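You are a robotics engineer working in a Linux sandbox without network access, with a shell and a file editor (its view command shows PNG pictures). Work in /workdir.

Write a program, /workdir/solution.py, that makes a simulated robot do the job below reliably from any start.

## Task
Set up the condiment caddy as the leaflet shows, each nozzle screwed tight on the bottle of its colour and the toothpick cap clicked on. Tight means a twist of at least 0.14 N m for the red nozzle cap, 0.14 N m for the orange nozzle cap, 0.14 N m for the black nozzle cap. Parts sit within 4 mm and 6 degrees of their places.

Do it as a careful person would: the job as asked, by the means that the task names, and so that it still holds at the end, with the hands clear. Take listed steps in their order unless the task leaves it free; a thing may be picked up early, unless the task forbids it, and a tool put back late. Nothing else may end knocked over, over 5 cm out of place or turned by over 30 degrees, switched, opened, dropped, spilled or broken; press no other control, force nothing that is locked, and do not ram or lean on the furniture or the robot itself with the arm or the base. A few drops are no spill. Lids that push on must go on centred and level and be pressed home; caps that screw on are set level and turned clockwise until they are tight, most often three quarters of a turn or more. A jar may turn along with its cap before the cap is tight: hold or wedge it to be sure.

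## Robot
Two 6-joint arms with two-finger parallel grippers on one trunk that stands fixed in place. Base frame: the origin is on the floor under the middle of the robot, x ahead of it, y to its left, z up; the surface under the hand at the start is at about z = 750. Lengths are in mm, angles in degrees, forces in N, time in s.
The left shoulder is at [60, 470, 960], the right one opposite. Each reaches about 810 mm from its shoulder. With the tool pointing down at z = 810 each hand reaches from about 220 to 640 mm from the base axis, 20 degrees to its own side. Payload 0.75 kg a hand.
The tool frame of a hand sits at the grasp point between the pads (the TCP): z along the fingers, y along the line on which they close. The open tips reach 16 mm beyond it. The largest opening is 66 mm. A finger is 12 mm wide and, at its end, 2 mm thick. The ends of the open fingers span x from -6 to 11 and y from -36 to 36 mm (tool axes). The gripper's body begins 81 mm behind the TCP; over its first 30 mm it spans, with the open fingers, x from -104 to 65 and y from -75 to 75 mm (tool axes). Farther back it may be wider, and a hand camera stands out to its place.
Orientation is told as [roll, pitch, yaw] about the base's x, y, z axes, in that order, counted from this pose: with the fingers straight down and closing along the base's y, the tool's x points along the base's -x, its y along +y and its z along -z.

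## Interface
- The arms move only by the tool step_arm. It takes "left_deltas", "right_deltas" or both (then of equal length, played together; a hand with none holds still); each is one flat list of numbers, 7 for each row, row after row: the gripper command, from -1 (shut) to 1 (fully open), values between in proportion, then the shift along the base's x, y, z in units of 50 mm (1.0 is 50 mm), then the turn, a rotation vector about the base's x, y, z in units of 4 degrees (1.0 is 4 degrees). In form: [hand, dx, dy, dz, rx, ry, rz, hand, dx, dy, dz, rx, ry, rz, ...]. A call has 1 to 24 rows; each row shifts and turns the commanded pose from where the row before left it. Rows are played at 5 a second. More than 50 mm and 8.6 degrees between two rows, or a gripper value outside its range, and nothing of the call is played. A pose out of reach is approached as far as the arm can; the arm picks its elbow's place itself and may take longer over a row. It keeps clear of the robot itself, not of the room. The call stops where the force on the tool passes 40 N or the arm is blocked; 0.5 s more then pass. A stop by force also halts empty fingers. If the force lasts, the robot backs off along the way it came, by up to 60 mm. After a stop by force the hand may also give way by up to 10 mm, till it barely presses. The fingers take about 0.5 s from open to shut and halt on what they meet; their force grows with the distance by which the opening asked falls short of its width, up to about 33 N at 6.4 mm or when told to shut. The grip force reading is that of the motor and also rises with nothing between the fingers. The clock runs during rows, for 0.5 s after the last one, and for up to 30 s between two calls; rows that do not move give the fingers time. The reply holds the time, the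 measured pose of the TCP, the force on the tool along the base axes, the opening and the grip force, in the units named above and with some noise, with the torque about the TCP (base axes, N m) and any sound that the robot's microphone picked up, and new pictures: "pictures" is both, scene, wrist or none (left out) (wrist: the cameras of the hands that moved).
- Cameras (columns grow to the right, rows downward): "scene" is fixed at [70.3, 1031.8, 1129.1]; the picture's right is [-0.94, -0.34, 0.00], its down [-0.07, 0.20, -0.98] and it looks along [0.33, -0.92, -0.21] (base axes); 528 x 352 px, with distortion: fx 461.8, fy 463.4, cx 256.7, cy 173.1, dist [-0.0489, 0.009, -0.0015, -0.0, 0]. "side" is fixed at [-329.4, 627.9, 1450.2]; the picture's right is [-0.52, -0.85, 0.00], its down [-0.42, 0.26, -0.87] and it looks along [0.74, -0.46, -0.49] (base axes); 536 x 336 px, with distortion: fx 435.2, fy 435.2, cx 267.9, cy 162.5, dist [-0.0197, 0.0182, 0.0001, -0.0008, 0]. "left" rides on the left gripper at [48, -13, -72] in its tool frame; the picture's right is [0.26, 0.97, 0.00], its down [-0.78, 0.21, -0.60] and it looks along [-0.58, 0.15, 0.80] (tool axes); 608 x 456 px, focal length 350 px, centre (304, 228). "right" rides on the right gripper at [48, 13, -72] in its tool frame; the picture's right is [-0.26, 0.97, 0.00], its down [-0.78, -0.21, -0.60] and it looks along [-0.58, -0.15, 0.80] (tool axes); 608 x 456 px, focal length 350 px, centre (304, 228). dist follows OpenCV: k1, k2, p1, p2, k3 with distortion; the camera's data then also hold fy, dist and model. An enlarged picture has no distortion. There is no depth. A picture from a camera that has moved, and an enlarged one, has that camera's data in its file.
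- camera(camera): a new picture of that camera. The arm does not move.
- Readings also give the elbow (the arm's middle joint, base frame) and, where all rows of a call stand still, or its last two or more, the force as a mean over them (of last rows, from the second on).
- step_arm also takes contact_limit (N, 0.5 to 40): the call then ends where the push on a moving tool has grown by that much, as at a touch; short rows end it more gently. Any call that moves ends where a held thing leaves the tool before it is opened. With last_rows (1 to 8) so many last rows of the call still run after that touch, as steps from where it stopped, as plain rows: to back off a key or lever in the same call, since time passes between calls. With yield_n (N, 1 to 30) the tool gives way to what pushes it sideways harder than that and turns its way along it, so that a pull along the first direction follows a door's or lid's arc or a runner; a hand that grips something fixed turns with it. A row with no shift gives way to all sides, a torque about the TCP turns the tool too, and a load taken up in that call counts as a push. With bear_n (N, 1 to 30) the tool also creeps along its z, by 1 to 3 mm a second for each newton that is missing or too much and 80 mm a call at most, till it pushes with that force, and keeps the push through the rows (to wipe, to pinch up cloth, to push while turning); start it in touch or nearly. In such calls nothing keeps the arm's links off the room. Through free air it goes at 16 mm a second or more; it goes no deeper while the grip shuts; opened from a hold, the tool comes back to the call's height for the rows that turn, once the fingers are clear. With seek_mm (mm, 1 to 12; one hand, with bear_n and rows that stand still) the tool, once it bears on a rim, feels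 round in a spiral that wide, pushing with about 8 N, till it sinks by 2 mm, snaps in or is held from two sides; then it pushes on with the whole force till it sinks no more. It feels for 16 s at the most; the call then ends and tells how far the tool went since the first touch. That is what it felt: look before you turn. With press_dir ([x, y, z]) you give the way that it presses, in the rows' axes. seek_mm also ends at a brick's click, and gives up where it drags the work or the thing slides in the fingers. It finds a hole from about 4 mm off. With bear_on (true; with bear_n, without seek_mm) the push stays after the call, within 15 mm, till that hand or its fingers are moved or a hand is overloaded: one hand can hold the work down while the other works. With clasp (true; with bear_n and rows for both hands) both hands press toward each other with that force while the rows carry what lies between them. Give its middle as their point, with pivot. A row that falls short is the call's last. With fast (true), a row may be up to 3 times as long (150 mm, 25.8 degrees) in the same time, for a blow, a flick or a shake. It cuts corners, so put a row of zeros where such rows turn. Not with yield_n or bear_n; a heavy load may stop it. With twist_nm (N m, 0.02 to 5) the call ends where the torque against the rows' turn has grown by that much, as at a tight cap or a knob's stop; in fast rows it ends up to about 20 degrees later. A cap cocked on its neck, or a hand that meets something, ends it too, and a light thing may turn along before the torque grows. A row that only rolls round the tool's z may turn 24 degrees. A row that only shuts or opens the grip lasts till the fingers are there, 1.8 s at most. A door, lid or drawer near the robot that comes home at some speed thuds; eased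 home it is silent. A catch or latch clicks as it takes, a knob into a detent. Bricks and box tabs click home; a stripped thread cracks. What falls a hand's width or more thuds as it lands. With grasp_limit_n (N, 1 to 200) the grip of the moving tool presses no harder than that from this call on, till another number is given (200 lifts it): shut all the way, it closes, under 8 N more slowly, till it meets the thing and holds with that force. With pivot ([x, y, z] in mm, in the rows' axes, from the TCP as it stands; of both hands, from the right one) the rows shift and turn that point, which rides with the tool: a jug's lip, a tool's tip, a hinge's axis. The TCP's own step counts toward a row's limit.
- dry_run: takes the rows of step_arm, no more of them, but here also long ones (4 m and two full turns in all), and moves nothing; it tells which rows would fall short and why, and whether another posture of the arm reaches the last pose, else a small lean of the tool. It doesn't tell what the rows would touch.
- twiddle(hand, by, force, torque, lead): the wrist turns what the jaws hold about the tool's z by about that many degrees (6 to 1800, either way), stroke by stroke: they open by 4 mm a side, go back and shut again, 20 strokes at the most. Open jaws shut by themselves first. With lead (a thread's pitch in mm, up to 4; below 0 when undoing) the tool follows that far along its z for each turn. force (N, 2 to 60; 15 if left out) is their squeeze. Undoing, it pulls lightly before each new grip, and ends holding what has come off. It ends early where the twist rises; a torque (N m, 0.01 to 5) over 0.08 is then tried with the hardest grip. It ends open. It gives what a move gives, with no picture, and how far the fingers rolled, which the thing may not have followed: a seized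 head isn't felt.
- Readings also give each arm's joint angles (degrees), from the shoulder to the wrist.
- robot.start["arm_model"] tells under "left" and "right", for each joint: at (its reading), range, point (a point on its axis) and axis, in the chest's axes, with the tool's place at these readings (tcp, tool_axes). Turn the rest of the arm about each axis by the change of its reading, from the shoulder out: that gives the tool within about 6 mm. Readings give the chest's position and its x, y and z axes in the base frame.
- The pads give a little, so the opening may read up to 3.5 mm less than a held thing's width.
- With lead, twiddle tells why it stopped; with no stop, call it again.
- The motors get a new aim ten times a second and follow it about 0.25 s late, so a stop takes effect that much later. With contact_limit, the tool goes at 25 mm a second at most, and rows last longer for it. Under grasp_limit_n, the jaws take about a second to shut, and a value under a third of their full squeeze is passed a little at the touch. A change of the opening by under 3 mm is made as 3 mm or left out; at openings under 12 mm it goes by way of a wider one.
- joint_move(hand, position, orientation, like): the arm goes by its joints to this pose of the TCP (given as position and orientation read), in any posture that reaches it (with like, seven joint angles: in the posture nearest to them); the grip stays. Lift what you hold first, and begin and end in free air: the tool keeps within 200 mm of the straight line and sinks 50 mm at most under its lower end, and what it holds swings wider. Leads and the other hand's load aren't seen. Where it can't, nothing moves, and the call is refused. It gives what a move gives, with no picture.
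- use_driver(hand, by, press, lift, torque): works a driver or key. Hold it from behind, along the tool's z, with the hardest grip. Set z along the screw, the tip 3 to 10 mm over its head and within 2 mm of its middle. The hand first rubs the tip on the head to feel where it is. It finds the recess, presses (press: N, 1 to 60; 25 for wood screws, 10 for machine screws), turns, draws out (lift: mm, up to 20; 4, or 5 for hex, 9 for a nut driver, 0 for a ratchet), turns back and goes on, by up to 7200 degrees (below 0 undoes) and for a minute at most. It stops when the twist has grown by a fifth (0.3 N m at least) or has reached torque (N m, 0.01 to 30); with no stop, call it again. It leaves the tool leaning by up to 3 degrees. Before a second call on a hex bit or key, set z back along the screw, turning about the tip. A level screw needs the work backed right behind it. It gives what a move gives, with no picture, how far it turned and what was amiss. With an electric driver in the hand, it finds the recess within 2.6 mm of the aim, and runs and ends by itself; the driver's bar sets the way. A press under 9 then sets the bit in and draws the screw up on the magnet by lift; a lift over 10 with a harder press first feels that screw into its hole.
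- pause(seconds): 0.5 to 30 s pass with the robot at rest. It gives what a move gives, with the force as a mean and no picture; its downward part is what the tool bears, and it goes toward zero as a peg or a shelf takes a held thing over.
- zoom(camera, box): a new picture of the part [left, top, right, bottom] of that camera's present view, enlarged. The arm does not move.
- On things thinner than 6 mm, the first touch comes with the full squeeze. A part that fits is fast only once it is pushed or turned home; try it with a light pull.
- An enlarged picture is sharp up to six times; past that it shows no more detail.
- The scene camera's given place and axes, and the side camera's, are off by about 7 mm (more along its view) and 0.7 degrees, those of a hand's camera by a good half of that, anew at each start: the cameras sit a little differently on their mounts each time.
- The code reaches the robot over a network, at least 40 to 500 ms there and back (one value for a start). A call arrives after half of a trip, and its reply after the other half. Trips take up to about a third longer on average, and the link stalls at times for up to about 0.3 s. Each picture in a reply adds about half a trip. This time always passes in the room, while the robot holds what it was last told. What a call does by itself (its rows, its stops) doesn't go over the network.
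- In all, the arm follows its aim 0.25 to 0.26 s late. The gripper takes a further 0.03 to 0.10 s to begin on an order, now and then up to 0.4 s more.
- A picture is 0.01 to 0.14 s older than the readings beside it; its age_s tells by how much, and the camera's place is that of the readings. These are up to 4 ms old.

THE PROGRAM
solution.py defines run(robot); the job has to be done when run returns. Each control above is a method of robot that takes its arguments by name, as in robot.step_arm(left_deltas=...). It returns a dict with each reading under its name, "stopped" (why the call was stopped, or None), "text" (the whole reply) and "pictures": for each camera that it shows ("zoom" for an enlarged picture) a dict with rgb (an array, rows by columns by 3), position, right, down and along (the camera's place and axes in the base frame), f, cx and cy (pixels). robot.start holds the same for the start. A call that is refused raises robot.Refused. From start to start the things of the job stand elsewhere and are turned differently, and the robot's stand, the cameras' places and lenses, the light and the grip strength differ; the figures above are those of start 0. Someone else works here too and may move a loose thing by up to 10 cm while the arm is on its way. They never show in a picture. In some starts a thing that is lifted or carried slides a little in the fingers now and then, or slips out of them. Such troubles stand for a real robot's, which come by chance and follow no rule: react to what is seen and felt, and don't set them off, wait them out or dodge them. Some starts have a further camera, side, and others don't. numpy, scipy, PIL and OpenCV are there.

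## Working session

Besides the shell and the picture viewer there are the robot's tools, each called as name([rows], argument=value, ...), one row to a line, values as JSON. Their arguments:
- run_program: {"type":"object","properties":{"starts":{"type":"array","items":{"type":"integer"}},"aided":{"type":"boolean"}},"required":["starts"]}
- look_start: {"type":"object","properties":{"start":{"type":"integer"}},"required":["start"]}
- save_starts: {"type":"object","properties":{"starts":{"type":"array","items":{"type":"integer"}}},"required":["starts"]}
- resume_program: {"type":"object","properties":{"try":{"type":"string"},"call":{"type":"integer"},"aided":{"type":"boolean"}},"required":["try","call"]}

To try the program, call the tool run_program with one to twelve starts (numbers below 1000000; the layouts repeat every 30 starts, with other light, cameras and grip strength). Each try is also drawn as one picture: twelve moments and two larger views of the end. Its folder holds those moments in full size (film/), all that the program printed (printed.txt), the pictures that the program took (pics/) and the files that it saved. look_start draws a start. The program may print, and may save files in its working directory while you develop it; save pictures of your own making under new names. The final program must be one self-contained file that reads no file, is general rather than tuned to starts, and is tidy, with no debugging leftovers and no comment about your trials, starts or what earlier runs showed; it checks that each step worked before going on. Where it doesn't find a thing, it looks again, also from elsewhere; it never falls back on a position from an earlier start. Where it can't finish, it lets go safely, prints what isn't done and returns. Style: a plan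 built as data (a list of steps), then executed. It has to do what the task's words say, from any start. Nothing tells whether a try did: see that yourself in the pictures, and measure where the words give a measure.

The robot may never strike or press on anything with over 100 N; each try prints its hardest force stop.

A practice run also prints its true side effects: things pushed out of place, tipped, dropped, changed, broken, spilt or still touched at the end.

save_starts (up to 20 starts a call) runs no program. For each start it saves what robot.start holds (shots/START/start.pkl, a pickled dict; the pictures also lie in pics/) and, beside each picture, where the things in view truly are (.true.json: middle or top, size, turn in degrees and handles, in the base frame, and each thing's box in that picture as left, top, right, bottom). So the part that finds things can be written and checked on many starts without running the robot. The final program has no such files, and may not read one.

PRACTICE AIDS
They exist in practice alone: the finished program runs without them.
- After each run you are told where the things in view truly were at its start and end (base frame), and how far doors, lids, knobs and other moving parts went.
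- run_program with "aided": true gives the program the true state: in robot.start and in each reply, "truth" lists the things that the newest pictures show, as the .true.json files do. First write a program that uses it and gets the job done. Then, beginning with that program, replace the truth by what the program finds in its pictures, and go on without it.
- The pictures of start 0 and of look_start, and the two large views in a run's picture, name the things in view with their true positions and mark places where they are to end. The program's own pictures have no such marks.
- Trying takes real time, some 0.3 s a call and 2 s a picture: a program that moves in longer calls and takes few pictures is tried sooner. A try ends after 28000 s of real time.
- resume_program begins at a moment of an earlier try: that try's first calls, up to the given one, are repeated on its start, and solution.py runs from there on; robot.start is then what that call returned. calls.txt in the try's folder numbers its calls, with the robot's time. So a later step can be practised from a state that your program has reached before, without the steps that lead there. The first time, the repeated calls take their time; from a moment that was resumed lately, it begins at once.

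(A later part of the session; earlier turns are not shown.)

```bash
cd /workdir && cat src/70_plan.py
```

```text
# ---------------------------------------------------------------- choosing grasps

STANDOFF = 50.0
TO_TAKE, TO_LEAVE = (20, 14, 9), (14, 9, 3)  # how much wider than a thing the fingers may open


@dataclass(eq=False)
class Grasp:
    """tool: the tool's pose in the thing's frame; point: where it holds the thing."""
    tool: np.ndarray
    point: np.ndarray
    width: float
    cost: float = 0.0

    @property
    def tilt(self):
        return angle(self.tool[:3, 2], -UP)


@dataclass
class Stance:
    """An arm with a grasp on a thing that is at a pose, its fingers opening so wide."""
    arm: Arm
    grasp: Grasp
    pose: np.ndarray
    opening: float
    cost: float

    @property
    def tool(self):
        return self.pose @ self.grasp.tool


def lying(thing):
    return thing.pose[2, 2] < 0.7


def grasps_of(rig, thing, fine):
    """Grasps that keep the hand clear of the thing itself and the fingertips above its foot."""
    itself = Obstacles([(part.shape, inverse(thing.pose) @ part.pose) for part in rig.riders(thing)])
    steepest, found = 150 if lying(thing) else 70, []
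    for grip, tilt in itertools.product(thing.grips, range(-steepest, steepest + 1, 5 if fine else 10)):
        point = np.array([grip.x, 0, grip.z])
        for bite in np.arange(grip.bite, 2.9, -0.5) if fine or grip.cost < 2 else ():
            T = pose(tool_axes(grip.spin, tilt * DEG), point) @ pose(p=(-PAD, 0, bite - TIP))
            centres, radii = hand_balls(T, grip.width + 10)
            gaps = itself.gaps(centres, radii, floor=False)
            if gaps[:FINGERS_END].min() > 2 and gaps[FINGERS_END:].min() > 3 and centres[:6, 2].min() > 2.5:
                found.append(Grasp(T, point, grip.width, grip.cost))
                break
    return found


def posture_cost(q):
    """Grows with a tilted tool, a stretched arm and joints near their ends."""
    _, wrist, T = chain(q)
    tilt = np.arccos(np.clip(-T[2, 2], -1, 1))
    room = np.minimum(q - JOINT_LOW, JOINT_HIGH - q)[3:] / DEG
    return (0.8 * (tilt / (50 * DEG)) ** 2 + max(0, norm(wrist) - LONGEST + 30) ** 2 / 900
            + (np.maximum(0, 1 - room / [50, 15, 35]) ** 2).sum() + 0.1 * abs(q[5]) + 0.1 * abs(q[3]))


def squeeze_cost(arm, q, opening, obstacles):
    """Grows as the hand comes near other things; infinite if it would touch them."""
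    centres, radii = arm.balls(q, opening)
    gaps, heights = obstacles.gaps(centres, radii, floor=False), centres[:, 2] - radii - TABLE
    fingers, body = gaps[:FINGERS_END].min(), np.minimum(gaps, heights)[FINGERS_END:].min()
    if min(fingers, heights.min()) < 2 or body < 3:
        return np.inf
    return 2.5 * max(0, 1 - fingers / 9) ** 2 + 3 * max(0, 1 - body / 18) ** 2


def best_stance(arm, grasp, poses, obstacles, rise, spares):
    """The best of the poses for coming in with open fingers and for rising with the thing."""
    reachable, best = [], None
    for P in poses:
        T = P @ grasp.tool
        q = arm.joints(T) if T[2, 2] < 0.05 else None
        if q is not None:
            reachable.append((posture_cost(q) + grasp.cost, P, T, q))
    for cost, P, T, q in sorted(reachable, key=lambda item: item[0]):
        for spare, extra in zip(spares, (0, 0.3, 1)):
            if best is not None and cost + extra >= best.cost:
                break
            opening = min(WIDEST, grasp.width + spare)
            tight = squeeze_cost(arm, q, opening, obstacles)
            if tight == np.inf or (best is not None and cost + extra + tight >= best.cost):
                continue
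            ways = [(arm.joints(shifted(T, way * share)), width) for share in (0.3, 0.6, 1)
                    for way, width in ((-STANDOFF * T[:3, 2], opening), (rise * UP, grasp.width))]
            if any(way is None or abs(way - q).max() > 50 * DEG for way, _ in ways):
                break
            tight = max([tight] + [squeeze_cost(arm, way, width, obstacles) for way, width in ways])
            if tight < np.inf and (best is None or cost + extra + tight < best.cost):
                best = Stance(arm, grasp, P, opening, cost + extra + tight)
    return best


def stances(rig, thing, T, among, rise, spares=TO_TAKE, strain=0.0):
    """For each (arm, grasp) that can hold the thing at a pose, the best way to do so.

    With strain, the fingers meet the thing askew by that angle and turn it as they take it.
    """
    obstacles, variants, found = rig.obstacles(but=[thing]), thing.variants(T), {}
    axis = T[:3, 0] if thing.topple is None and not lying(thing) else UP
    for arm, grasp in among:
        poses = variants if not strain else [
            turned(P, rot(axis * turn), apply(P, grasp.point)) for P in variants for turn in (strain, -strain)]
        stance = best_stance(arm, grasp, poses, obstacles, rise, spares)
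        if stance:
            found[arm, grasp] = stance
    return found


def seats(rig, thing, among):
    return stances(rig, thing, thing.goal, among, thing.depth + 25, TO_LEAVE)


def lift_of(thing):
    """How far a thing is raised straight up to be free of what it stands in."""
    if near_seat(thing, thing.pose, 15):
        return max(30, thing.goal[2, 3] + thing.depth + 15 - thing.pose[2, 3])
    return 30


def cheapest(found, count=7):
    """Only the few best stances of each arm."""
    ranked = sorted(found, key=lambda key: found[key].cost)
    return [key for arm in dict.fromkeys(key[0] for key in ranked) for key in
            [key for key in ranked if key[0] is arm][:count]]


def free_spots(rig, thing, arms, count):
    """Roomy places on the table within reach of these arms."""
    spots = table_grid(rig.table[0] + 40, rig.table[1] - 40)[::2, ::2].reshape(-1, 3)
    room = rig.obstacles(but=[thing]).gaps(spots + 12 * UP, floor=False) - norm(thing.shape.high[:2])
    far = np.max([norm((spots - arm.shoulder)[:, :2]) for arm in arms], axis=0)
    score = (np.minimum(room, 75) - 0.25 * np.maximum(far - 540, 0) - 0.4 * np.maximum(380 - far, 0)
             - 0.02 * norm(spots - thing.middle) - 999 * (room < 9))
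    chosen = []
    for k in np.argsort(-score)[:2000]:
        if len(chosen) < count and room[k] >= 9 and all(norm(spots[k] - old) > 45 for old in chosen):
            chosen.append(spots[k])
    return chosen


def on_table(thing, T):
    return shifted(T, (TABLE - apply(T, thing.shape.corners)[:, 2].min()) * UP)


def put_stance(rig, arm, thing, grasp, spot, rest, yaw=None):
    """How to set a thing down; one that rights itself may be let go while it still leans."""
    leans = [0.0]
    if rest[2, 2] > 0.9 and thing.topple and grasp.tilt > 45 * DEG:
        leans = thing.topple * np.array([0.3, 0.65, 1])
    hinge = unit(np.cross(grasp.tool[:3, 2], -UP))
    obstacles, best = rig.obstacles(but=[thing]), None
    for lean in leans:
        poses = [on_table(thing, P @ pose(rot(lean * hinge)))
                 for a in (np.arange(0, thing.period or 0.1, 15 * DEG) if yaw is None else [yaw])
                 for P in thing.variants(pose(rz(a), spot) @ rest)]
        stance = best_stance(arm, grasp, poses, obstacles, 25, TO_LEAVE)
        if stance:
            stance.cost += 2 * lean ** 2
            best = stance if best is None or stance.cost < best.cost else best
    return best


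def via_table(rig, thing, picks, places):
    """The best way to stand the thing on the table where the next transfer seats it."""
    best, takers = (np.inf, None), cheapest(places)
    givers = cheapest({key: picks[key] for key in picks if key[1].tilt <= 65 * DEG + thing.topple})
    for giver, taker in itertools.product(rig.arms, repeat=2):
        first, second = ([key for key in keys if key[0] is arm]
                         for keys, arm in ((givers, giver), (takers, taker)))
        for spot in free_spots(rig, thing, [giver, taker], 5) if first and second else ():
            for yaw in np.arange(0, thing.period or 0.1, 15 * DEG):
                onward = stances(rig, thing, pose(rz(yaw), spot), second, 30)
                rest = min([5.0 if lying(thing) else np.inf] + [
                    stance.cost + places[key].cost for key, stance in onward.items()])
                for key in first:
                    if picks[key].cost + rest < best[0]:
                        put = put_stance(rig, giver, thing, key[1], spot, np.eye(4), yaw)
                        if put and picks[key].cost + put.cost + rest < best[0]:
                            best = picks[key].cost + put.cost + rest, (picks[key], put)
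    return best


def turn_round(rig, thing, picks, grasps):
    """The best way to lay a lying thing down again so that it can be stood up."""
    best = (np.inf, None)
    rest = pose(ry(angle(thing.pose[:3, 2], UP)), (-thing.shape.middle[2] / 3, 0, 0))
    righting = [grasp for grasp in grasps if grasp.tilt <= 55 * DEG + thing.topple]
    for arm in dict.fromkeys(key[0] for key in picks):
        for spot, yaw in itertools.product(free_spots(rig, thing, [arm], 3), np.arange(12) * 30 * DEG):
            laid = on_table(thing, pose(rz(yaw), spot) @ rest)
            onward = stances(rig, thing, laid, [(arm, grasp) for grasp in righting[::2]], 30)
            for key in cheapest(picks, 4) if onward else ():
                cost = 8 + picks[key].cost + min(stance.cost for stance in onward.values())
                if key[0] is arm and cost < best[0]:
                    put = put_stance(rig, arm, thing, key[1], spot, rest, yaw)
                    if put and cost + put.cost < best[0]:
                        best = cost + put.cost, (picks[key], put)
    return best


def hands_apart(first, second):
    """The least space between two hands that are both on a thing."""
    (a, ra), (b, rb) = (hand_balls(grasp.tool, grasp.width + 16) for grasp in (first, second))
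    return (cdist(a, b) - ra[:, None] - rb).min()


def meeting(thing, giver, given, taker, taken, obstacles):
    """The best place in the air for two hands to hold a thing, pointing at each other."""
    across = given.tool[:3, 2] - taken.tool[:3, 2]
    down = given.tool[:3, 2] + taken.tool[:3, 2] - 0.2 * UP if thing.topple is None else -UP
    down = unit(down - across * (across @ down) / (across @ across) * (thing.topple is None))
    across = unit(across - down * (across @ down))
    inward = np.array([0, -giver.side, 0])
    square = (np.array([inward, -UP, np.cross(inward, -UP)]).T
              @ np.array([across, down, np.cross(across, down)]))
    best = None
    for x, z, roll in itertools.product((330, 400), (960, 1030), (0, -25, -50)):
        R = ry(roll * DEG * (thing.topple is None)) @ square
        P, cost = pose(R, np.array([x, 0, z]) - R @ (given.point + taken.point) / 2), 0.0
        for arm, T in ((giver, P @ given.tool), (taker, P @ taken.tool)):
            q, away = arm.joints(T), arm.joints(shifted(T, -STANDOFF * T[:3, 2]))
            if q is None or away is None:
                break
            cost += 0.5 * posture_cost(q) + squeeze_cost(arm, q, WIDEST, obstacles)
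        else:
            if cost < (best.cost if best else np.inf):
                best = Stance(taker, taken, P, min(WIDEST, taken.width + 20), cost)
    return best


def via_hands(rig, thing, picks, places):
    """The best way to pass the thing to the other hand."""
    best, obstacles, tried = (np.inf, None), rig.obstacles(but=[thing]), 0
    pairs = [(pick.cost + place.cost, pick, place) for pick in picks.values()
             for place in places.values() if pick.arm is not place.arm]
    for cost, pick, place in sorted(pairs, key=lambda pair: pair[0])[:2500]:
        if cost + 1 >= best[0] or tried > 60:
            break
        for variant in thing.variants(np.eye(4))[::1 if thing.period else 6]:
            grasp = place.grasp
            taken = Grasp(variant @ grasp.tool, apply(variant, grasp.point), grasp.width)
            apart = hands_apart(pick.grasp, taken)
            total = cost + 4 * max(0, 1 - apart / 25) ** 2
            if apart >= 9 and total + 1 < best[0]:
                tried += 1
                meet = meeting(thing, pick.arm, pick.grasp, place.arm, taken, obstacles)
                if meet and total + meet.cost < best[0] and obstacles.gaps(
                        apply(meet.pose, thing.shape.skin)).min() > 25:
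                    best = total + meet.cost, (pick, meet)
    return best


def ways_on(rig, thing, picks, places, grasps):
    """The ways to go on from these picks: (cost, "seat" | "table" | "hands", pick, where to)."""
    ways = [(picks[key].cost + places[key].cost, "seat", picks[key], places[key])
            for key in picks if key in places]
    detours = [("hands", via_hands, places)]
    if thing.topple is not None:
        detours = [("table", via_table, places),
                   ("table", turn_round, grasps) if lying(thing) else detours[0]]
    for rank, (kind, detour, onward) in enumerate(detours):
        if min([way[0] for way in ways], default=np.inf) > 5 + 7 * rank:
            cost, found = detour(rig, thing, picks, onward)
            if found:
                ways.append((cost + 2 + 2 * rank, kind, *found))
    return ways


def plan_transfer(rig, thing):
    """The best next move for a thing; awkward grasps are tried only if plain ones fail."""
    ways = []
    for level, strain in enumerate((0, 0, 8, 15, 22, 30, 40, 50, 62)):
        if level < 2:
            grasps = grasps_of(rig, thing, level > 0)
            everyone = list(itertools.product(rig.arms, grasps))
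            places = seats(rig, thing, everyone)
        picks = stances(rig, thing, thing.pose, everyone, lift_of(thing), TO_TAKE, strain * DEG)
        ways += [(cost + strain / 3, *way) for cost, *way in ways_on(rig, thing, picks, places, grasps)]
        if ways and min(way[0] for way in ways) < 9 + 2.5 * level:
            break
    if not ways:
        raise Trouble(f"no way is found to carry the {thing.name}")
    return min(ways, key=lambda way: way[0])


def plan_onward(rig, thing, arm):
    """The best next move for a thing as it really sits in a hand."""
    key = arm, Grasp(inverse(arm.hold), arm.grasp.point, arm.grasp.width)
    picks = {key: Stance(*key, thing.pose, arm.opening, 0.0)}
    with rig.lenient(1.5):
        ways = [(place.cost, "seat", place) for place in seats(rig, thing, [key]).values()]
    for fine in (False, True):
        if min([way[0] for way in ways], default=np.inf) > 6 + 5 * fine:
            grasps = grasps_of(rig, thing, fine)
            places = seats(rig, thing, itertools.product(rig.arms, grasps))
            ways += [(cost + 2, kind, to) for cost, kind, _, to in ways_on(rig, thing, picks, places, grasps)]
    if not ways:
        raise Trouble(f"the {thing.name} cannot be carried on as it is held")
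    return min(ways, key=lambda way: way[0])[1:]


def best_order(rig, things):
    """The order in which the things, once seated, are least in the way of those that follow."""
    kept = {thing: thing.pose for thing in things}

    @functools.cache
    def cost(thing, before):
        for other in things:
            other.pose = other.goal if other in before else kept[other]
        if thing.shape is NOZZLE:
            return plan_strokes(rig, thing)[0]
        near = min(rig.arms, key=lambda arm: norm(arm.shoulder - thing.middle))
        grasps = [grasp for grasp in grasps_of(rig, thing, False) if grasp.tool[0, 2] >= 0]
        places = seats(rig, thing, itertools.product(rig.arms, grasps))
        return min([30] + [place.cost + 4 * (place.arm is not near) for place in places.values()])

    order = min(itertools.permutations(things), key=lambda order: sum(
        cost(thing, frozenset(order[:k])) for k, thing in enumerate(order)))
    for thing in things:
        thing.pose = kept[thing]
    return order


def plan_strokes(rig, nozzle):
    """The arm and the arc of tool poses with which a nozzle is best turned clockwise."""
    best, obstacles, grip = (99.0, None, None), rig.obstacles(but=[nozzle]), nozzle.grips[0]
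    point = nozzle.goal[:3, 3] + (grip.z - 3) * UP
    for arm, tilt in itertools.product(rig.arms, range(-40, 66, 5)):
        tools = [pose(tool_axes(a * DEG, tilt * DEG), point) @ pose(p=(-PAD, 0, grip.bite - TIP))
                 for a in heading(point - arm.shoulder) / DEG + 180 * (tilt < 0) + np.arange(90, -91, -10)]
        joints = [arm.joints(T) for T in tools]
        costs = [np.inf if q is None else posture_cost(q)
                 + squeeze_cost(arm, q, grip.width + 12, obstacles) for q in joints]
        for first, last in itertools.combinations(range(len(tools)), 2):
            if not 3 <= last - first <= 12 or max(costs[first:last + 1]) == np.inf:
                continue
            if abs(np.diff(joints[first:last + 1], axis=0)).max() > 25 * DEG:
                continue
            cost = max(costs[first:last + 1]) + 14 / (last - first)
            if cost < best[0] and all(arm.joints(shifted(T, -STANDOFF * T[:3, 2])) is not None
                                      for T in (tools[first], tools[last])):
                best = cost, arm, tools[first:last + 1]
    return best
```

```bash
cd /workdir && cat src/80_skills.py
```

```text
# ---------------------------------------------------------------- close looks

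def sight(rig, views, thing, spread):
    """A thing's pose as close views show it; None if too little of it is in view."""
    others, held = rig.placed([thing]), rig.holder(thing)
    slides = (0, -14, 14) if thing.shape is HANDLE and not (held or thing.seated) else (0,)
    for widening in (1, 3):
        found = max((fit(views, thing.shape, thing.pose @ pose(p=(x, 0, 0)), spread * widening, others,
                         worth=14) for x in slides), key=lambda found: found.support)
        if found.amount < 20 and widening == 1:
            return None
        share, count = painted(views, thing, found.pose, others)
        coloured = held or share > 0.1 or count < 0.5
        if found.support > (0.27 if coloured else 0.4) + 0.03 * widening:
            return found.pose
    if not thing.confirmed:
        raise Lost(thing)
    return None


def sight_standing(rig, views, thing):
    """Looks at a thing that stands or lies; returns its pose as these views show it."""
    lean = (1.2 if thing.topple is None and not (thing.seated or lying(thing)) else 0.25) * DEG
    size = thing.shape.radius if lying(thing) else norm(thing.shape.high[:2])
    yaw = np.clip(2.5 / size, 1 * DEG, 5 * DEG) * bool(thing.period or lying(thing))
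    doubt = 0.5 if thing.seated else 1
    T = sight(rig, views, thing, freedom(3 * doubt, 1.2 * doubt, lean, yaw * doubt))
    if T is None:
        return thing.pose
    turn = rotvec(T[:3, :3] @ thing.pose[:3, :3].T)[2]
    shift = (apply(T, thing.shape.middle) - thing.middle) * (1 - UP)
    rig.move(thing, shifted(turned(thing.pose, rz(turn), thing.middle), shift))
    return T


def sight_load(rig, views, arm):
    """Measures how a thing sits in the fingers."""
    thing, T, point = arm.load, arm.tool(), apply(arm.hold, arm.grasp.point)
    square = turned(arm.hold, swing(arm.hold[:3, :3] @ arm.grasp.tool[:3, 1], np.eye(3)[1]), point)
    rig.move(thing, T @ shifted(square, -point * [0, 1, 0]))
    turns = T[:3, :3] * np.array([1, 3.5, 1]) * DEG
    swings = np.cross(turns.T, thing.middle - apply(thing.pose, arm.grasp.point)).T
    spread = np.block([[T[:3, :3] * [2, 0.7, 2], swings], [np.zeros((3, 3)), turns]])
    try:
        seen = sight(rig, views, thing, spread)
    except Lost:
        tries = [fit(views, thing.shape, turned(thing.pose, rot(T[:3, 1] * slip), T[:3, 3]), 2 * spread)
                 for slip in np.arange(-45, 46, 15) * DEG]
        best = max(tries, key=lambda found: found.support * min(found.amount, 40))
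        seen = best.pose if best.support > 0.4 else None
    rig.move(thing, thing.pose if seen is None else seen)
    arm.hold = inverse(T) @ thing.pose


def distance(thing, A, B):
    """How far any part of a thing is from one pose to another."""
    return norm(apply(A, thing.shape.corners) - apply(thing.nearest(B, A), thing.shape.corners)).max()


def watch(rig, worker, thing):
    """Posts the other hand where it sees a thing from the side; returns it, or None."""
    arm, points = rig.other(worker), np.vstack([thing.mouth, thing.dots()])
    blinds = Obstacles([*rig.room.items(), *rig.placed([thing])], worker.balls(worker.q, worker.opening))
    own = unit((worker.tool() @ worker.mount)[:3, 3] - thing.middle)

    def merit(q):
        eye = (arm.tool(q) @ arm.mount)[:3, 3]
        way = unit(eye - thing.middle)
        rays = points + np.linspace(0.04, 0.9, 16)[:, None, None] * (eye - points)
        seen = (blinds.gaps(rays.reshape(-1, 3)).reshape(16, -1) > 0).all(axis=0)
        broadside = abs(way @ thing.pose[:3, 1]) if thing.period == np.pi else norm(way[:2])
        return ((0.3 + seen[:4].mean()) * (0.1 + seen[4:].mean()) * (0.2 + broadside)
                * (0.2 + norm(np.cross(way, own))))

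    choices = viewpoints(rig, arm, thing.middle, (270, 400), 50, 1.25, 55) if arm.load is None else []
    for q in sorted(choices, key=merit)[:-4:-1]:
        if rig.route(arm, q):
            rig.travel(arm, q, 6)
            return arm
    return None


def look_on(rig, arm, watcher, thing):
    """The view of a hand at work on a thing, and that of its watcher if it has one."""
    around = np.vstack([apply(T, thing.shape.corners) for T in (thing.pose, shifted(thing.goal, -45 * UP))])
    return [rig.snap(arm)] + ([rig.snap(watcher, around)] if watcher else [])


# ---------------------------------------------------------------- taking and leaving

def stand_off(rig, arm, T, distances=(90, 70, STANDOFF, 35, 20)):
    """The farthest clear pose straight behind a tool pose."""
    obstacles = rig.obstacles()
    for length in distances:
        back = shifted(T, -length * T[:3, 2])
        path = straight(arm, T, back, 20)
        if path and min(rig.gap(arm, q, obstacles, arm.grip) for q in path[len(path) // 2:]) > (
                8 if length > STANDOFF else -5):
            return back
    raise Trouble(f"the {arm.name} hand has no room")


def close_in(rig, arm, thing, P, tool, sighting):
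    """Brings open fingers onto a thing, looking at it on the way; None if it has moved.

    P is the thing's pose, in the one of its like turns to which the tool's pose refers.
    """
    expected = thing.pose
    relative = inverse(expected) @ P @ tool
    rig.travel(arm, arm.joints(stand_off(rig, arm, P @ tool), True))
    for length in (22, 0):
        rig.learn(arm)
        T = sighting(rig, [rig.snap(arm)], thing) @ relative
        if distance(thing, thing.pose, expected) > 9:
            return None
        if length and rig.glide(arm, shifted(T, -length * T[:3, 2]), 70, 3):
            raise Trouble(f"the {arm.name} hand met something near the {thing.name}")
    rig.settle(arm, T, -10 * T[:3, 2], 1.8)
    return T


def shut_on(rig, arm, thing, grasp, T):
    """Grips a thing with the tool near T, and notes how it sits in the fingers."""
    miss = apply(inverse(T), arm.tool()[:3, 3])
    rig.open(arm, 0, grasp_limit_n=200)
    if not arm.holds(grasp.width):
        raise Lost(thing)
    if not rig.holder(thing):
        thing.taken_from = thing.pose
    arm.load, arm.grasp, arm.hold = thing, grasp, shifted(inverse(grasp.tool), -miss * [1, 0, 1])
    thing.seated, thing.confirmed, thing.fastened, thing.turned = False, False, False, 0
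    rig.move(thing, arm.tool() @ arm.hold)


def take(rig, thing, stance):
    """Picks a thing up."""
    arm, rise = stance.arm, lift_of(thing)
    park(rig, rig.other(arm))
    arm.grip = stance.opening
    T = close_in(rig, arm, thing, stance.pose, stance.grasp.tool, sight_standing)
    if T is not None:
        shut_on(rig, arm, thing, stance.grasp, T)
        rig.glide(arm, shifted(T, rise * UP), 60, 1)
        sight_load(rig, [rig.snap(arm)], arm)


def let_go(rig, arm, opening, pressing=True):
    """Opens the fingers without a jolt and draws them back."""
    arm.aim = arm.q if pressing else arm.aim
    arm.sense, arm.push = np.zeros(6), np.zeros(6)
    rig.play(arm, [arm.aim], 60)
    arm.load = None
    rig.open(arm, max(opening, arm.opening + 6))
    rig.glide(arm, stand_off(rig, arm, arm.tool(arm.aim), (STANDOFF, 35, 20, 10)), 60, 1)


def hover(rig, arm, T, rise):
    """Carries the load to above a tool pose."""
    park(rig, rig.other(arm))
    for height in (rise + 25, rise):
        q = arm.joints(shifted(T, height * UP), True)
        if q is not None:
            rig.travel(arm, q)
            rig.learn(arm)
            return
    raise Trouble(f"the {arm.name} arm cannot reach")


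def put(rig, thing, stance):
    """Sets a thing down on the table."""
    arm = stance.arm
    hover(rig, arm, stance.tool, 25)
    rig.glide(arm, shifted(stance.tool, 14 * UP), 60, 2)
    rig.learn(arm)
    sight_load(rig, [rig.snap(arm)], arm)
    P = stance.tool @ arm.hold
    if stance.pose[2, 2] > 0.999:
        P = turned(P, swing(P[:3, 2], UP), P[:3, 3])
    rig.glide(arm, shifted(on_table(thing, P), -3.5 * UP) @ inverse(arm.hold), 25, 2)
    P = thing.pose
    if not lying(thing):
        P = turned(P, swing(P[:3, 2], UP), min(apply(P, thing.shape.corners), key=lambda point: point[2]))
    let_go(rig, arm, stance.opening)
    rig.move(thing, on_table(thing, P))
    sight_standing(rig, [rig.snap(arm)], thing)


def hand_over(rig, thing, stance):
    """Passes a thing to the other hand."""
    taker, giver = stance.arm, rig.other(stance.arm)
    park(rig, taker)
    q = giver.joints(stance.pose @ inverse(giver.hold), True)
    rig.travel(giver, q, 6)
    sight_load(rig, [rig.snap(giver)], giver)

    def sighting(rig, views, thing):
        seen = None
        with contextlib.suppress(Lost):
            seen = sight(rig, views, thing, freedom(2.5, 2.5, 1.2 * DEG, 1.2 * DEG))
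        return thing.pose if seen is None else seen

    taker.grip = stance.opening
    T = close_in(rig, taker, thing, thing.pose, stance.grasp.tool, sighting)
    shut_on(rig, taker, thing, stance.grasp, T)
    let_go(rig, giver, giver.grasp.width + 22)
    park(rig, giver)
    sight_load(rig, [rig.snap(taker)], taker)


# ---------------------------------------------------------------- seating

def misfit(thing, base, T):
    """How far a pose is from the seat: sideways, upward, and as an angle."""
    local = inverse(base @ thing.seat) @ T
    return (norm(apply(local, thing.shape.middle)[:2]), local[2, 3],
            norm(rotvec(thing.nearest(local, np.eye(4))[:3, :3])))


def line_up(rig, arm, watcher, like):
    """Looks at the load and at its base; returns the tool pose that seats it."""
    thing = arm.load
    views = look_on(rig, arm, watcher, thing)
    sight_load(rig, views, arm)
    seat = sight_standing(rig, views, thing.base) @ thing.seat
    return thing.nearest(seat, like) @ inverse(arm.hold)


def height_over(arm, T):
    """How far the load is above where it would be with the tool at T."""
    return (arm.tool() @ arm.hold - T @ arm.hold)[2, 3]


def wiggle(rig, arm, T, reach, newtons=6):
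    """Rubs the load round on what it rests on, over its seat, while pressing it down."""
    T = shifted(T, height_over(arm, T) * UP)
    point, twist = (T @ arm.hold)[:3, 3], reach / 200 * bool(arm.load.period)
    path = []
    for k, a in enumerate(np.arange(1, 17) * np.pi / 4):
        radius = reach * np.sin(np.pi * (k + 1) / 16) ** 0.5
        ripple = turned(T, rz(twist * np.sin(1.5 * a)), point)
        path += [arm.joints(shifted(ripple, [radius * np.cos(a), radius * np.sin(a), 0]), True)]
    if all(q is not None for q in path):
        arm.bear(arm.hold[:3, 3], newtons)
        rig.send(arm, [arm.command_for(q) for q in path])
        arm.push = np.zeros(6)


def lower(rig, arm, T, height, reaches):
    """Lowers the load toward a height over its seat; tells whether it got near that."""
    rig.glide(arm, shifted(T, height * UP), 35, 1)
    for reach in (*reaches, None):
        if height_over(arm, T) < max(height + 4, 2):
            return True
        if reach:
            wiggle(rig, arm, T, reach)
    return False


def seat(rig, thing, stance):
    """Lowers a thing into its seat and leaves it there."""
    arm, depth, watcher, snaps = stance.arm, thing.depth, None, rig.snaps
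    loosely = thing.shape is BUNDLE
    hover(rig, arm, stance.tool, depth + 25)
    T = stance.tool
    for attempt in range(6):
        rig.glide(arm, shifted(T, (depth + 18) * UP), 60, 2)
        rig.learn(arm)
        if watcher is None and (attempt or thing.topple is None):
            watcher = watch(rig, arm, thing)
        T = line_up(rig, arm, watcher, stance.pose)
        if norm(T[:3, 3] - stance.tool[:3, 3]) > 25:
            raise Trouble(f"the {thing.name} or its seat has shifted")
        rig.settle(arm, shifted(T, (depth + 6) * UP), 10 * UP, thing.slack, arm.hold[:3, 3])
        if lower(rig, arm, T, max(depth - 8, -2), (1.5, 2.5, 3.5)) and depth > 8:
            lower(rig, arm, T, 2 if loosely else -2, (1.0, 2.0))
        T = line_up(rig, arm, watcher, stance.pose)
        aside, above, turn = misfit(thing, T @ arm.hold @ inverse(thing.seat), thing.pose)
        thing.fastened = thing.shape is JAR_CAP and rig.snaps > snaps
        if thing.fastened or (above < max(2.5, depth / 2 - 3) and aside < 3 + attempt / 2 + 4 * loosely
                              and turn < (4 + attempt / 2) * DEG):
            break
    else:
        rig.glide(arm, shifted(T, (depth + 18) * UP), 60)
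        raise Trouble(f"the {thing.name} does not go in")
    if thing.shape is JAR_CAP and not thing.fastened:
        thing.fastened = press_home(rig, arm, arm.hold[:3, 3], (8, 12, 15, 18, 21))
    if loosely:
        rig.settle(arm, shifted(T, UP), 6 * UP, 1.2, arm.hold[:3, 3])
    let_go(rig, arm, stance.opening, not loosely)
    rig.move(thing, shifted(thing.nearest(thing.goal, thing.pose), -thing.sink * thing.fastened * UP))
    confirm(rig, [] if loosely else look_on(rig, arm, watcher, thing), thing)


def check_seat(rig, views, thing):
    """Notes whether views show a thing in its seat."""
    base = sight_standing(rig, views, thing.base)
    T = sight(rig, views, thing, freedom(1.5, 2, 2 * DEG, 2 * DEG * bool(thing.period)))
    if T is None:
        T = base @ inverse(thing.base.pose) @ thing.pose
    aside, above, turn = misfit(thing, base, T)
    down = above < 3 and turn < (7.5 if thing.period else 5.5) * DEG
    thing.seated = down and aside < (3 if thing.shape is BUNDLE else 3.3)
    T = thing.base.pose @ inverse(base) @ T
    if down:
        T = turned(T, swing(T[:3, 2], UP), apply(T, thing.shape.middle))
        T[2, 3] = np.clip(T[2, 3], thing.goal[2, 3] - thing.sink, thing.goal[2, 3])
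    rig.move(thing, T)


def confirm(rig, views, thing):
    """Checks that a thing is in its seat; in doubt, with a second look from all round."""
    with contextlib.suppress(Lost):
        if views:
            check_seat(rig, views, thing)
            if thing.seated:
                return
    check_seat(rig, views_around(rig, np.vstack([thing.mouth] * 4 + [thing.dots()]), 2), thing)
```

```bash
cd /workdir && cat src/85_fasten.py src/90_job.py dev/wrap.py dev/full.py
```

```text
# ---------------------------------------------------------------- pressing home and screwing tight

PITCH, THREAD = 4.0, 540  # mm for each turn, and degrees until a nozzle is down
SQUEEZE = 19  # N: fingers that grip no harder slip on a tight nozzle before its thread suffers
TIGHT = 0.18  # N m
PLAY = 4.5 * DEG  # how far a bottle can turn in its pocket


def press_home(rig, arm, point, forces):
    """Presses straight down, harder and harder, with a point on the tool; tells whether it clicked."""
    arm.aim, snaps = arm.q, rig.snaps
    for newtons in forces:
        arm.bear(point, newtons)
        if rig.play(arm, [arm.aim], 25, 2) or rig.snaps > snaps:
            break
    return rig.snaps > snaps


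def sight_cap(rig, views, cap):
    """Looks at a cap on its neck; returns its pose as these views show it."""
    base = sight_standing(rig, views, cap.base)
    T = sight(rig, views, cap, freedom(0.8, 1.5, 1.2 * DEG))
    if T is None:
        return cap.pose
    rig.move(cap, cap.base.pose @ inverse(base) @ T)
    return T


def click(rig, cap):
    """Presses a cap that lies on its jar home with the fingertips."""
    top = cap.shape.high * UP
    pokes = [Grasp(pose(tool_axes(0, tilt * DEG), top) @ pose(p=(-PAD, 0, -TIP)), top, 0)
             for tilt in range(-60, 61, 10)]
    found = stances(rig, cap, cap.pose, itertools.product(rig.arms, pokes), 10, (0,))
    if not found:
        raise Trouble(f"no way is found to press the {cap.name}")
    stance = min(found.values(), key=lambda stance: stance.cost)
    park(rig, rig.other(stance.arm))
    stance.arm.grip = 0
    if close_in(rig, stance.arm, cap, stance.pose, stance.grasp.tool, sight_cap) is not None:
        clicked = press_home(rig, stance.arm, (PAD, 0, TIP), (10, 16, 22, 27, 32))
        let_go(rig, stance.arm, 20)
        confirm(rig, [rig.snap(stance.arm)], cap)
        cap.fastened = cap.seated and (clicked or misfit(cap, cap.base.pose, cap.pose)[1] < -cap.sink / 2)


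def askew(bottle):
    return wrap(heading(bottle.pose[:3, 0]) - heading(bottle.goal[:3, 0]), bottle.period)


def square_up(rig, arm, bottle):
    """Turns a bottle that has followed its nozzle back to stand square in its pocket."""
    rig.move(bottle, bottle.pose @ pose(rz(-PLAY - askew(bottle))))
    for _ in range(3):
        sight_standing(rig, [rig.snap(arm)], bottle)
        if abs(askew(bottle)) < 2.5 * DEG:
            return
        back = rz(np.clip(-0.75 * askew(bottle), -PLAY, PLAY))
        rig.glide(arm, turned(arm.tool(arm.aim), back, bottle.middle), 35, 1)
        rig.move(bottle, bottle.pose @ pose(back))


def screw(rig, nozzle):
    """Turns a nozzle clockwise, stroke by stroke, until it is down and resists."""
    _, arm, tools = plan_strokes(rig, nozzle)
    if arm is None:
        raise Trouble(f"no way is found to turn the {nozzle.name}")
    planned, opening = nozzle.goal[:3, 3] - 3 * UP, nozzle.grips[0].width + 13

    def arc(T, steps, lead=0.0):
        path = [arm.joints(shifted(tool, T[:3, 3] - planned - k * lead * UP), True)
                for k, tool in enumerate(tools[:steps + 1])]
        if any(q is None for q in path):
            raise Trouble(f"the {arm.name} arm cannot reach")
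        return path

    park(rig, rig.other(arm))
    arm.grip, most = opening, len(tools) - 1
    T = close_in(rig, arm, nozzle, np.eye(4), shifted(tools[-1], nozzle.pose[:3, 3] - planned), sight_cap)
    if T is None:
        return
    rig.learn(arm, 0.6)
    T, steps, firm = nozzle.pose, most, 0
    for _ in range(THREAD // (10 * most) + 7):
        if rig.play(arm, arc(T, steps)[::-1], 100, 2):
            raise Trouble(f"the {arm.name} hand was stopped at the {nozzle.name}")
        rig.learn(arm, 0.8)
        T = sight_cap(rig, [rig.snap(arm)], nozzle)
        rig.settle(arm, arm.tool(arc(T, 0)[0]), -8 * tools[0][:3, 2], 1.6, tries=2)
        rig.open(arm, 0, grasp_limit_n=SQUEEZE)
        if not arm.holds(nozzle.grips[0].width):
            raise Lost(nozzle)
        left, before = THREAD - nozzle.turned, arm.tool()
        steps = int(np.clip(round(left / 10 + 2.5), 3, most))
        lead = PITCH / 360 * np.clip(left / steps, 0, 10)
        arm.bear((PAD, 0, 0), 2.5)
        resisted = rig.play(arm, arc(T, steps, lead)[1:], 100, 2, twist_nm=TIGHT)
        turn = -rotvec(arm.tool()[:3, :3] @ before[:3, :3].T)[2] / DEG
        nozzle.turned, steps = nozzle.turned + turn, int(np.clip(round(turn / 10), 0, most))
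        twisted(rig, arm, nozzle, resisted)
        arm.push = np.zeros(6)
        T = shifted(T, -lead * steps * UP)
        rig.move(nozzle, shifted(nozzle.pose, -lead * steps * UP))
        firm += nozzle.turned > THREAD + (-15 if resisted else 10)
        if (firm > 1 and resisted) or firm > 2:
            square_up(rig, arm, nozzle.base)
            break
        rig.open(arm, opening)
    let_go(rig, arm, opening)
    sight_cap(rig, [rig.snap(arm)], nozzle)
    down = -misfit(nozzle, nozzle.base.pose, nozzle.pose)[1] / nozzle.sink
    if down < 0.6:
        nozzle.turned = THREAD * max(0, down)
        raise Trouble(f"the {nozzle.name} has not gone down")
    nozzle.fastened = abs(askew(nozzle.base)) < PLAY


def twisted(*a):
    pass


# ---------------------------------------------------------------- the job

PLAN = [  # the leaflet's steps; the things of one step may come in any order
    ("back row", ["pot", "cup", "tissue box"]),
    ("lid on the pot", ["lid"]),
    ("front row", ["red bottle", "orange bottle", "black bottle", "jar"]),
    ("nozzles screwed on", ["red nozzle", "orange nozzle", "black nozzle"]),
    ("cap clicked on", ["jar cap"]),
    ("handle in its slot", ["handle"]),
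    ("table number in the handle", ["card"]),
    ("chopsticks in the cup", ["chopsticks"])]


def withdraw(rig, arm):
    """Opens an empty hand and takes it up and away."""
    arm.load = None
    if arm.grip < arm.opening + 3:
        rig.open(arm, arm.opening + 14)
    for way in (-STANDOFF * arm.tool()[:3, 2], 60 * UP):
        T = shifted(arm.tool(arm.aim), way)
        if T[2, 3] < TABLE + 260 and straight(arm, arm.tool(arm.aim), T) and rig.glide(arm, T):
            return


def put_away(rig, arm):
    """Leaves what a hand holds on the table, standing or lying."""
    thing = arm.load
    grasp = Grasp(inverse(arm.hold), arm.grasp.point, arm.grasp.width)
    rests = [np.eye(4), *(rest for rest in (*thing.rests, *thing.falls) if rest[2, 2] < 0.7),
             pose(thing.pose[:3, :3], -thing.pose[:3, :3] @ thing.shape.middle)]
    for rest, spot in itertools.product(rests, free_spots(rig, thing, [arm], 6)):
        for yaw in np.arange(0, 360, 30):
            stance = put_stance(rig, arm, thing, grasp, spot, rest, yaw * DEG)
            if stance:
                return put(rig, thing, stance)
    raise Trouble(f"no place is found to leave the {thing.name}")


def recover(rig, trouble, bumped):
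    """Gets ready to go on after something went wrong."""
    rig.unknown = NOT_YET_SEEN if rig.table is None else []
    for arm in rig.arms:
        arm.push = np.zeros(6)
        if arm.load is None or not arm.holds(arm.grasp.width):
            withdraw(rig, arm)
    if isinstance(trouble, Lost) and not rig.holder(trouble.thing):
        rig.forget(trouble.thing)
    if bumped:
        take_stock(rig)


def done(thing):
    in_place = thing.seated and (thing.base.seated or not thing.base.grips)
    return in_place and (thing.fastened or not thing.sink)


def advance(rig, thing):
    """Makes the next move toward having a thing in its seat, and fast there."""
    arm = rig.holder(thing)
    lost = [other for other in (thing.base.base, thing.base, thing) if other and other.pose is None]
    laden = [other for other in rig.arms if other.load not in (None, thing)]
    if laden:
        put_away(rig, laden[0])
    elif lost:
        locate(rig, lost[0])
    elif thing.base.grips and not thing.base.seated:
        advance(rig, thing.base)
    elif thing.seated:
        (screw if thing.shape is NOZZLE else click)(rig, thing)
    elif arm is None:
        take(rig, thing, plan_transfer(rig, thing)[2])
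    else:
        kind, stance = plan_onward(rig, thing, arm)
        {"seat": seat, "table": put, "hands": hand_over}[kind](rig, thing, stance)


def persist(rig, action, finished, patience=6):
    """Repeats an action until it has had its effect, recovering from troubles in between."""
    trouble, bumps, allowed = None, rig.bumps, rig.bumps + 3
    for _ in range(25):
        try:
            if trouble:
                bumped, bumps = rig.bumps > bumps, rig.bumps
                recover(rig, trouble, bumped)
            if finished() or patience == 0 or rig.bumps >= allowed:
                return
            trouble = None
            action()
        except Trouble as latest:
            print(f"Trouble: {latest}.")
            trouble, patience = latest, max(patience - 1, 0)


def free_hands(rig):
    for arm in rig.arms:
        persist(rig, lambda: put_away(rig, arm), lambda: arm.load is None, 2)


def inspect(rig, things):
    """Looks over the caddy for whether these things still are in their seats."""
    things = [thing for thing in things if thing.seated]
    views = views_around(rig, np.vstack([thing.dots(15) for thing in things]), 3, (280, 380)) if things else []
    for thing in things:
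        if thing.pose is not None and thing.base.pose is not None:
            try:
                confirm(rig, views, thing)
            except Lost as lost:
                rig.forget(lost.thing)


def carry_out(rig, things):
    """Does one of the leaflet's steps."""
    things = [thing for thing in things if not done(thing)]
    if len(things) > 1 and all(thing.base.pose is not None and thing.pose is not None for thing in things):
        things = best_order(rig, things)
    for thing in things:
        if thing.base.seated or not thing.base.grips:
            persist(rig, lambda: advance(rig, thing), lambda: done(thing))
            free_hands(rig)


def run(robot):
    rig = Rig(robot)
    steps = [(name, [rig.things[thing] for thing in things]) for name, things in PLAN]
    parts = [thing for _, things in steps for thing in things]
    persist(rig, lambda: look_round(rig), lambda: rig.table is not None, 3)
    for _ in range(3 if rig.table is not None else 0):
        for _, things in steps:
            carry_out(rig, things)
        with contextlib.suppress(Trouble):
            inspect(rig, parts)
        if all(map(done, parts)):
            break
    for arm in rig.arms:
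        with contextlib.suppress(Trouble):
            park(rig, arm)
    for name, things in steps:
        for thing in itertools.filterfalse(done, things):
            print(f"Not done: {name} ({thing.name}).")
"""development wrapper: logs calls, truth against belief, checkpoints"""
import sol,exp,pickle,time,functools,traceback,sys
from exp import *
LOG=open('log.txt','w');S=type('S',(),{})();S.n=0;S.t=0;S.truth={};S.shots=[];S.rig=None;S.depth=0;S.views=[];S.k=0;S.age={};S.held=set()
def log(*a): print('%4d %5.0f'%(S.n,S.t),' '*S.depth,*a,file=LOG,flush=True)
class Spy:
    def __init__(s,robot): s.r=robot;s.start=robot.start;s.Refused=robot.Refused;S.truth.update({NAMES.get(o['name'],o['name']):o for o in robot.start.get('truth',[])})
    def __getattr__(s,name):
        f=getattr(s.r,name)
        def g(**k):
            r=f(**k);S.n+=1;S.t=r.get('time',S.t)
            S.fresh={NAMES.get(o['name'],o['name']):o for o in r.get('truth',[])}
            if S.rig: S.held|={a.load.name for a in S.rig.arms if a.load}
            for n,o in S.fresh.items():
                p=S.truth.get(n);S.age[n]=S.n
                if p and n not in S.held and (norm(np.subtract(o['centre'],p['centre']))>(2.5 if n=='caddy' else 5) or abs(o['tilt']-p['tilt'])>6): log('MOVED',n,p['centre'],p['tilt'],'->',o['centre'],o['tilt'])
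                if S.rig and n in S.rig.things and not S.rig.holder(S.rig.things[n]): S.held.discard(n)
            S.truth.update(S.fresh)
            extra=[l for l in r['text'].split('\n') if l and not l.startswith(('left_','right_','time','chest','truth','picture','new pic','stops so far','stopped in','left joints allow','right joints allow'))]
            if r.get('stopped') or (extra and name not in('camera','zoom')) or 'heard' in r['text']: log('!!',(r.get('stopped') or '')[:110],[e[:110] for e in extra])
            return r
        return g
def tp(n): return tpose(S.truth[n]) if n in S.truth else None
def rel(t):
    A,B=tp(t.base.name),tp(t.name)
    if A is None or B is None: return ''
    L=inverse(A@t.seat)@B;return 'true off seat %s tilt %.1f yaw %.1f'%(L[:3,3].round(1),S.truth[t.name]['tilt'],wrap(heading(L[:3,0]),t.period or 2*np.pi)/DEG)
def hook(name,after=None,before=None,owner=sol):
    f=getattr(owner,name)
    def g(*a,**k):
        if before: before(*a,**k)
        t0=time.process_time();S.depth+=1
        try: r=f(*a,**k)
        except Trouble as e: S.depth-=1;log(name,'raised',e);raise
        S.depth-=1
        if after: after(r,time.process_time()-t0,*a,**k)
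        return r
    setattr(owner,name,g)
def st(s): return '%s tilt %.0f z%.0f x%.0f op %.0f at %s'%(s.arm.name[0].upper(),s.grasp.tilt/DEG,s.grasp.point[2],s.grasp.point[0],s.opening,s.pose[:3,3].round())
def state(rig,arm):
    r=rig.reply;return 'miss %s F %s M %s op %.1f'%((arm.tool()[:3,3]-arm.tool(arm.aim)[:3,3]).round(1),r[arm.name+'_wrist_force'],r[arm.name+'_wrist_torque'],arm.opening)
def save_view(keep=0):
    while len(S.views)>keep:
        v=S.views.pop(0)
        if v.items: cv2.imwrite('v%03d.jpg'%v.k,overlay(v,v.items)[:,:,::-1],[1,88])
def install(deep=True):
    hook('plan_transfer',lambda r,dt,rig,t:log('PLAN',t.name,'%.1f'%r[0],st(r[2]),r[1],st(r[3]),'%.0fs'%dt))
    hook('plan_onward',lambda r,dt,rig,t,a:log('ONWARD',t.name,r[0],st(r[1]),'%.1f'%r[1].cost,'%.0fs'%dt))
    hook('recognise',lambda r,dt,rig,v,t,*a:log('recognise',t.name,r,r and t.middle.round(),'true',S.truth.get(t.name,{}).get('centre')) if not r or t.last_seen is not None else None)
    hook('locate',before=lambda rig,t:log('LOCATE',t.name))
    hook('recover',before=lambda rig,e,b:log('RECOVER',e,b))
    hook('check_seat',lambda r,dt,rig,v,t:log('CHECK',t.name,t.seated,np.round(np.array(misfit(t,t.base.pose,t.pose))/[1,1,DEG],1),rel(t)))
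    hook('shut_on',lambda r,dt,rig,a,t,g,T:log('shut',t.name,state(rig,a)))
    hook('settle',lambda r,dt,rig,a,*x,**k:log('settled',r.round(1)),owner=sol.Rig)
    hook('wiggle',lambda r,dt,rig,a,T,x:log('wiggled',x,'h %.1f'%height_over(a,T),state(rig,a)))
    hook('lower',lambda r,dt,rig,a,T,h,x:log('lowered',h,r,'h %.1f'%height_over(a,T),state(rig,a)))
    hook('line_up',lambda T,dt,rig,a,w,l:log('lined',np.round(np.array(misfit(a.load,T@a.hold@inverse(a.load.seat),a.load.pose))/[1,1,DEG],1),rel(a.load)))
    hook('watch',lambda r,dt,rig,a,t:log('watch',r and ((r.tool()@r.mount)[:3,3]-t.middle).round(),'%.1fs'%dt))
    hook('press_home',lambda r,dt,rig,a,p,f:log('pressed',r,state(rig,a)))
    hook('sight_cap',lambda r,dt,rig,v,t:log('cap',np.round(np.array(misfit(t,t.base.pose,t.pose))/[1,1,DEG],1),rel(t),t.shape is NOZZLE and 'bottle %.1f true %s'%(askew(t.base)/DEG,rel(t.base)[-5:])))
    hook('plan_strokes',lambda r,dt,rig,t:log('STROKES',t.name,'%.1f'%r[0],r[1] and (r[1].name,len(r[2])*10-10,round(angle(r[2][0][:3,2],-UP)/DEG)),'%.1fs'%dt))
    hook('twisted',lambda r,dt,rig,a,t,k:log('twisted %.0f'%t.turned,k and k[16:75],'M6 %.2f'%(np.array(rig.reply[a.name+'_wrist_torque'])@a.reading[:3,2]/a.reading[2,2]),state(rig,a)))
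    hook('let_go',before=lambda rig,a,*o:log('let go',state(rig,a)))
    hook('play',lambda r,dt,rig,a,p,speed=80,*x,**k:log('play',speed,state(rig,a)) if speed<=25 else None,owner=sol.Rig)
    S.raw=[]
    def sent(r,dt,rig,a,cs,**k): S.rig=rig;S.raw.append(dict(n=S.n,arm=a.name,cmd=np.array([unchain(shifted(T,-a.shoulder)) for T in cs]),q=a.q,aim=a.aim,F=rig.reply[a.name+'_wrist_force']+rig.reply[a.name+'_wrist_torque'],load=a.load and a.load.name,stop=r,bias=a.bias,sense=a.sense))
    hook('send',sent,owner=sol.Rig)
    def snapped(v,dt,rig,arm,*a): save_view(4);S.k+=1;v.items=[];v.k=S.k;S.views.append(v)
    hook('snap',snapped,owner=sol.Rig)
    ofit=sol.fit;osight=sol.sight
    def sight(rig,views,t,spread):
        last=[]
        def fit(*a,**k): last.append(ofit(*a,**k));return last[-1]
        sol.fit=fit;old=t.pose
        try: return osight(rig,views,t,spread)
        finally:
            sol.fit=ofit;f=last[-1];tr=S.truth.get(t.name) if S.age.get(t.name,-9)>S.n-len(views)*3 else None
            for v in views:
                if hasattr(v,'items'): v.items.append((t.shape,f.pose))
            log('v'+','.join('%03d'%getattr(v,'k',0) for v in views),t.name,' '.join('%.2f/%d'%(x.support,x.amount) for x in last),'d',(apply(f.pose,t.shape.middle)-apply(old,t.shape.middle)).round(1),(rotvec(f.pose[:3,:3]@old[:3,:3].T)/DEG).round(1),'err',tr and (apply(f.pose,t.shape.middle*UP)-apply(getattr(rig,'fix',np.eye(4)),tr['centre'])).round(1))
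    sol.sight=sight
def checkpoint(rig,tag):
    keep=rig.robot,rig.reply;rig.robot=None;rig.reply={k:v for k,v in rig.reply.items() if k!='pictures'}
    shapes={id(v):k for k,v in vars(sol).items() if isinstance(v,sol.Shape)}
    class P(pickle.Pickler):
        def persistent_id(s,o): return shapes.get(id(o)) if isinstance(o,sol.Shape) else None
    P(open('ck_%d.pkl'%S.n,'wb')).dump((rig,S.truth));rig.robot,rig.reply=keep;log('CHECKPOINT',tag)
def restore(robot,run,n):
    class U(pickle.Unpickler):
        def persistent_load(s,k): return getattr(sol,k)
    rig,tr=U(open('/workdir/runs/%s/ck_%d.pkl'%(run,n),'rb')).load();S.truth=tr;rig.robot=Spy(robot);S.n=n
    new=catalogue()
    for a in rig.arms: a.straining=False
    rig.reply.setdefault('text','')
    for k,t in rig.things.items():
        for f in vars(new[k]):
            if f not in('pose','seated','last_seen','base','fastened','confirmed','on_base','taken_from','turned') or not hasattr(t,f): setattr(t,f,getattr(new[k],f))
    return rig
def quick(robot,run):
    """reuses a stored calibration and survey"""
    from dt import prep
    rig0,views,tr=prep(run);d=pickle.load(open(f'/workdir/runs/{run}/survey.pkl','rb'))
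    rig=sol.Rig(Spy(robot));rig.fix=d['caddy']@inverse(d['truth']['caddy']);rig.table=rig0.table;rig.unknown=[]
    for a,e,v in zip(rig.arms,d['errors'],(views[8],views[0])): a.set_errors(e);a.gain=v.gain
    for n,T in tr.items():
        if n!='card': rig.things[n].pose=T
    for n in('card','leaflet'): sol.recognise(rig,views,rig.things[n],rig.things[n].rests)
    return rig
def which(robot):
    p=np.array(robot.start['left_position']+robot.start['right_position'])
    return min(RUNS,key=lambda r:norm(p-np.array((lambda s:s['left_position']+s['right_position'])(pickle.load(open('/workdir/shots/%s/start.pkl'%r.split('start')[1],'rb'))))))
def guarded(f):
    def g(robot):
        t0=time.time()
        try: f(robot)
        except Exception: log(traceback.format_exc());print(traceback.format_exc()[-90:])
        pickle.dump(getattr(S,'raw',[]),open('raw.pkl','wb'))
        save_view();print('%d calls %.0f s sim %.0f s real %.0f s cpu'%(S.n,S.t,time.time()-t0,time.process_time()))
    return g
from wrap import *
def whole(robot,resume=None,limit=6):
    install()
    def looked(r,dt,rig):
        out=[]
        for n,t in rig.things.items():
            if t.pose is None: out.append(n+' MISSING')
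            elif n in S.truth:
                e=sol.distance(t,t.pose,getattr(rig,'fix',np.eye(4))@tp(n))
                if e>4: out.append('%s off %.0f'%(n,e))
        log('LOOKED',rig.table[0],out,'%.0fs cpu'%dt);checkpoint(rig,'survey')
    def calibrated(r,dt,rig,*a):
        if 'caddy' in S.truth: rig.fix=rig.things['caddy'].pose@inverse(tp('caddy'))
        log('CALIBRATED',len(r),'%.0fs cpu'%dt,getattr(rig,'fix',np.eye(4))[:3,3].round(1),[(a.errors[:6]/DEG).round(1) for a in rig.arms])
    hook('look_round',looked);hook('calibrate',calibrated)
    hook('free_hands',lambda r,dt,rig:checkpoint(rig,''))
    hook('best_order',lambda r,dt,rig,ts:log('ORDER',[t.name for t in r],'%.0fs'%dt))
    hook('inspect',before=lambda rig,t:log('INSPECT'))
    hook('put_away',before=lambda rig,a:log('PUT AWAY'))
    hook('take_stock',before=lambda rig:log('STOCK'))
    S.troubles=0
    def troubled(rig,e,b):
        S.troubles+=1
        if S.troubles>=limit or S.t>2400: raise RuntimeError('dev abort')
    hook('recover',before=troubled)
    hook('square_up',lambda r,dt,rig,a,b:log('SQUARED %.1f'%(askew(b)/DEG),rel(b)))
    if resume:
        rig=restore(robot,*resume);S.rig=rig;real=sol.Rig
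        for k in('bumps','snaps'): setattr(rig,k,getattr(rig,k,0))
        sol.Rig=lambda r:rig
    sol.run(Spy(robot))
```

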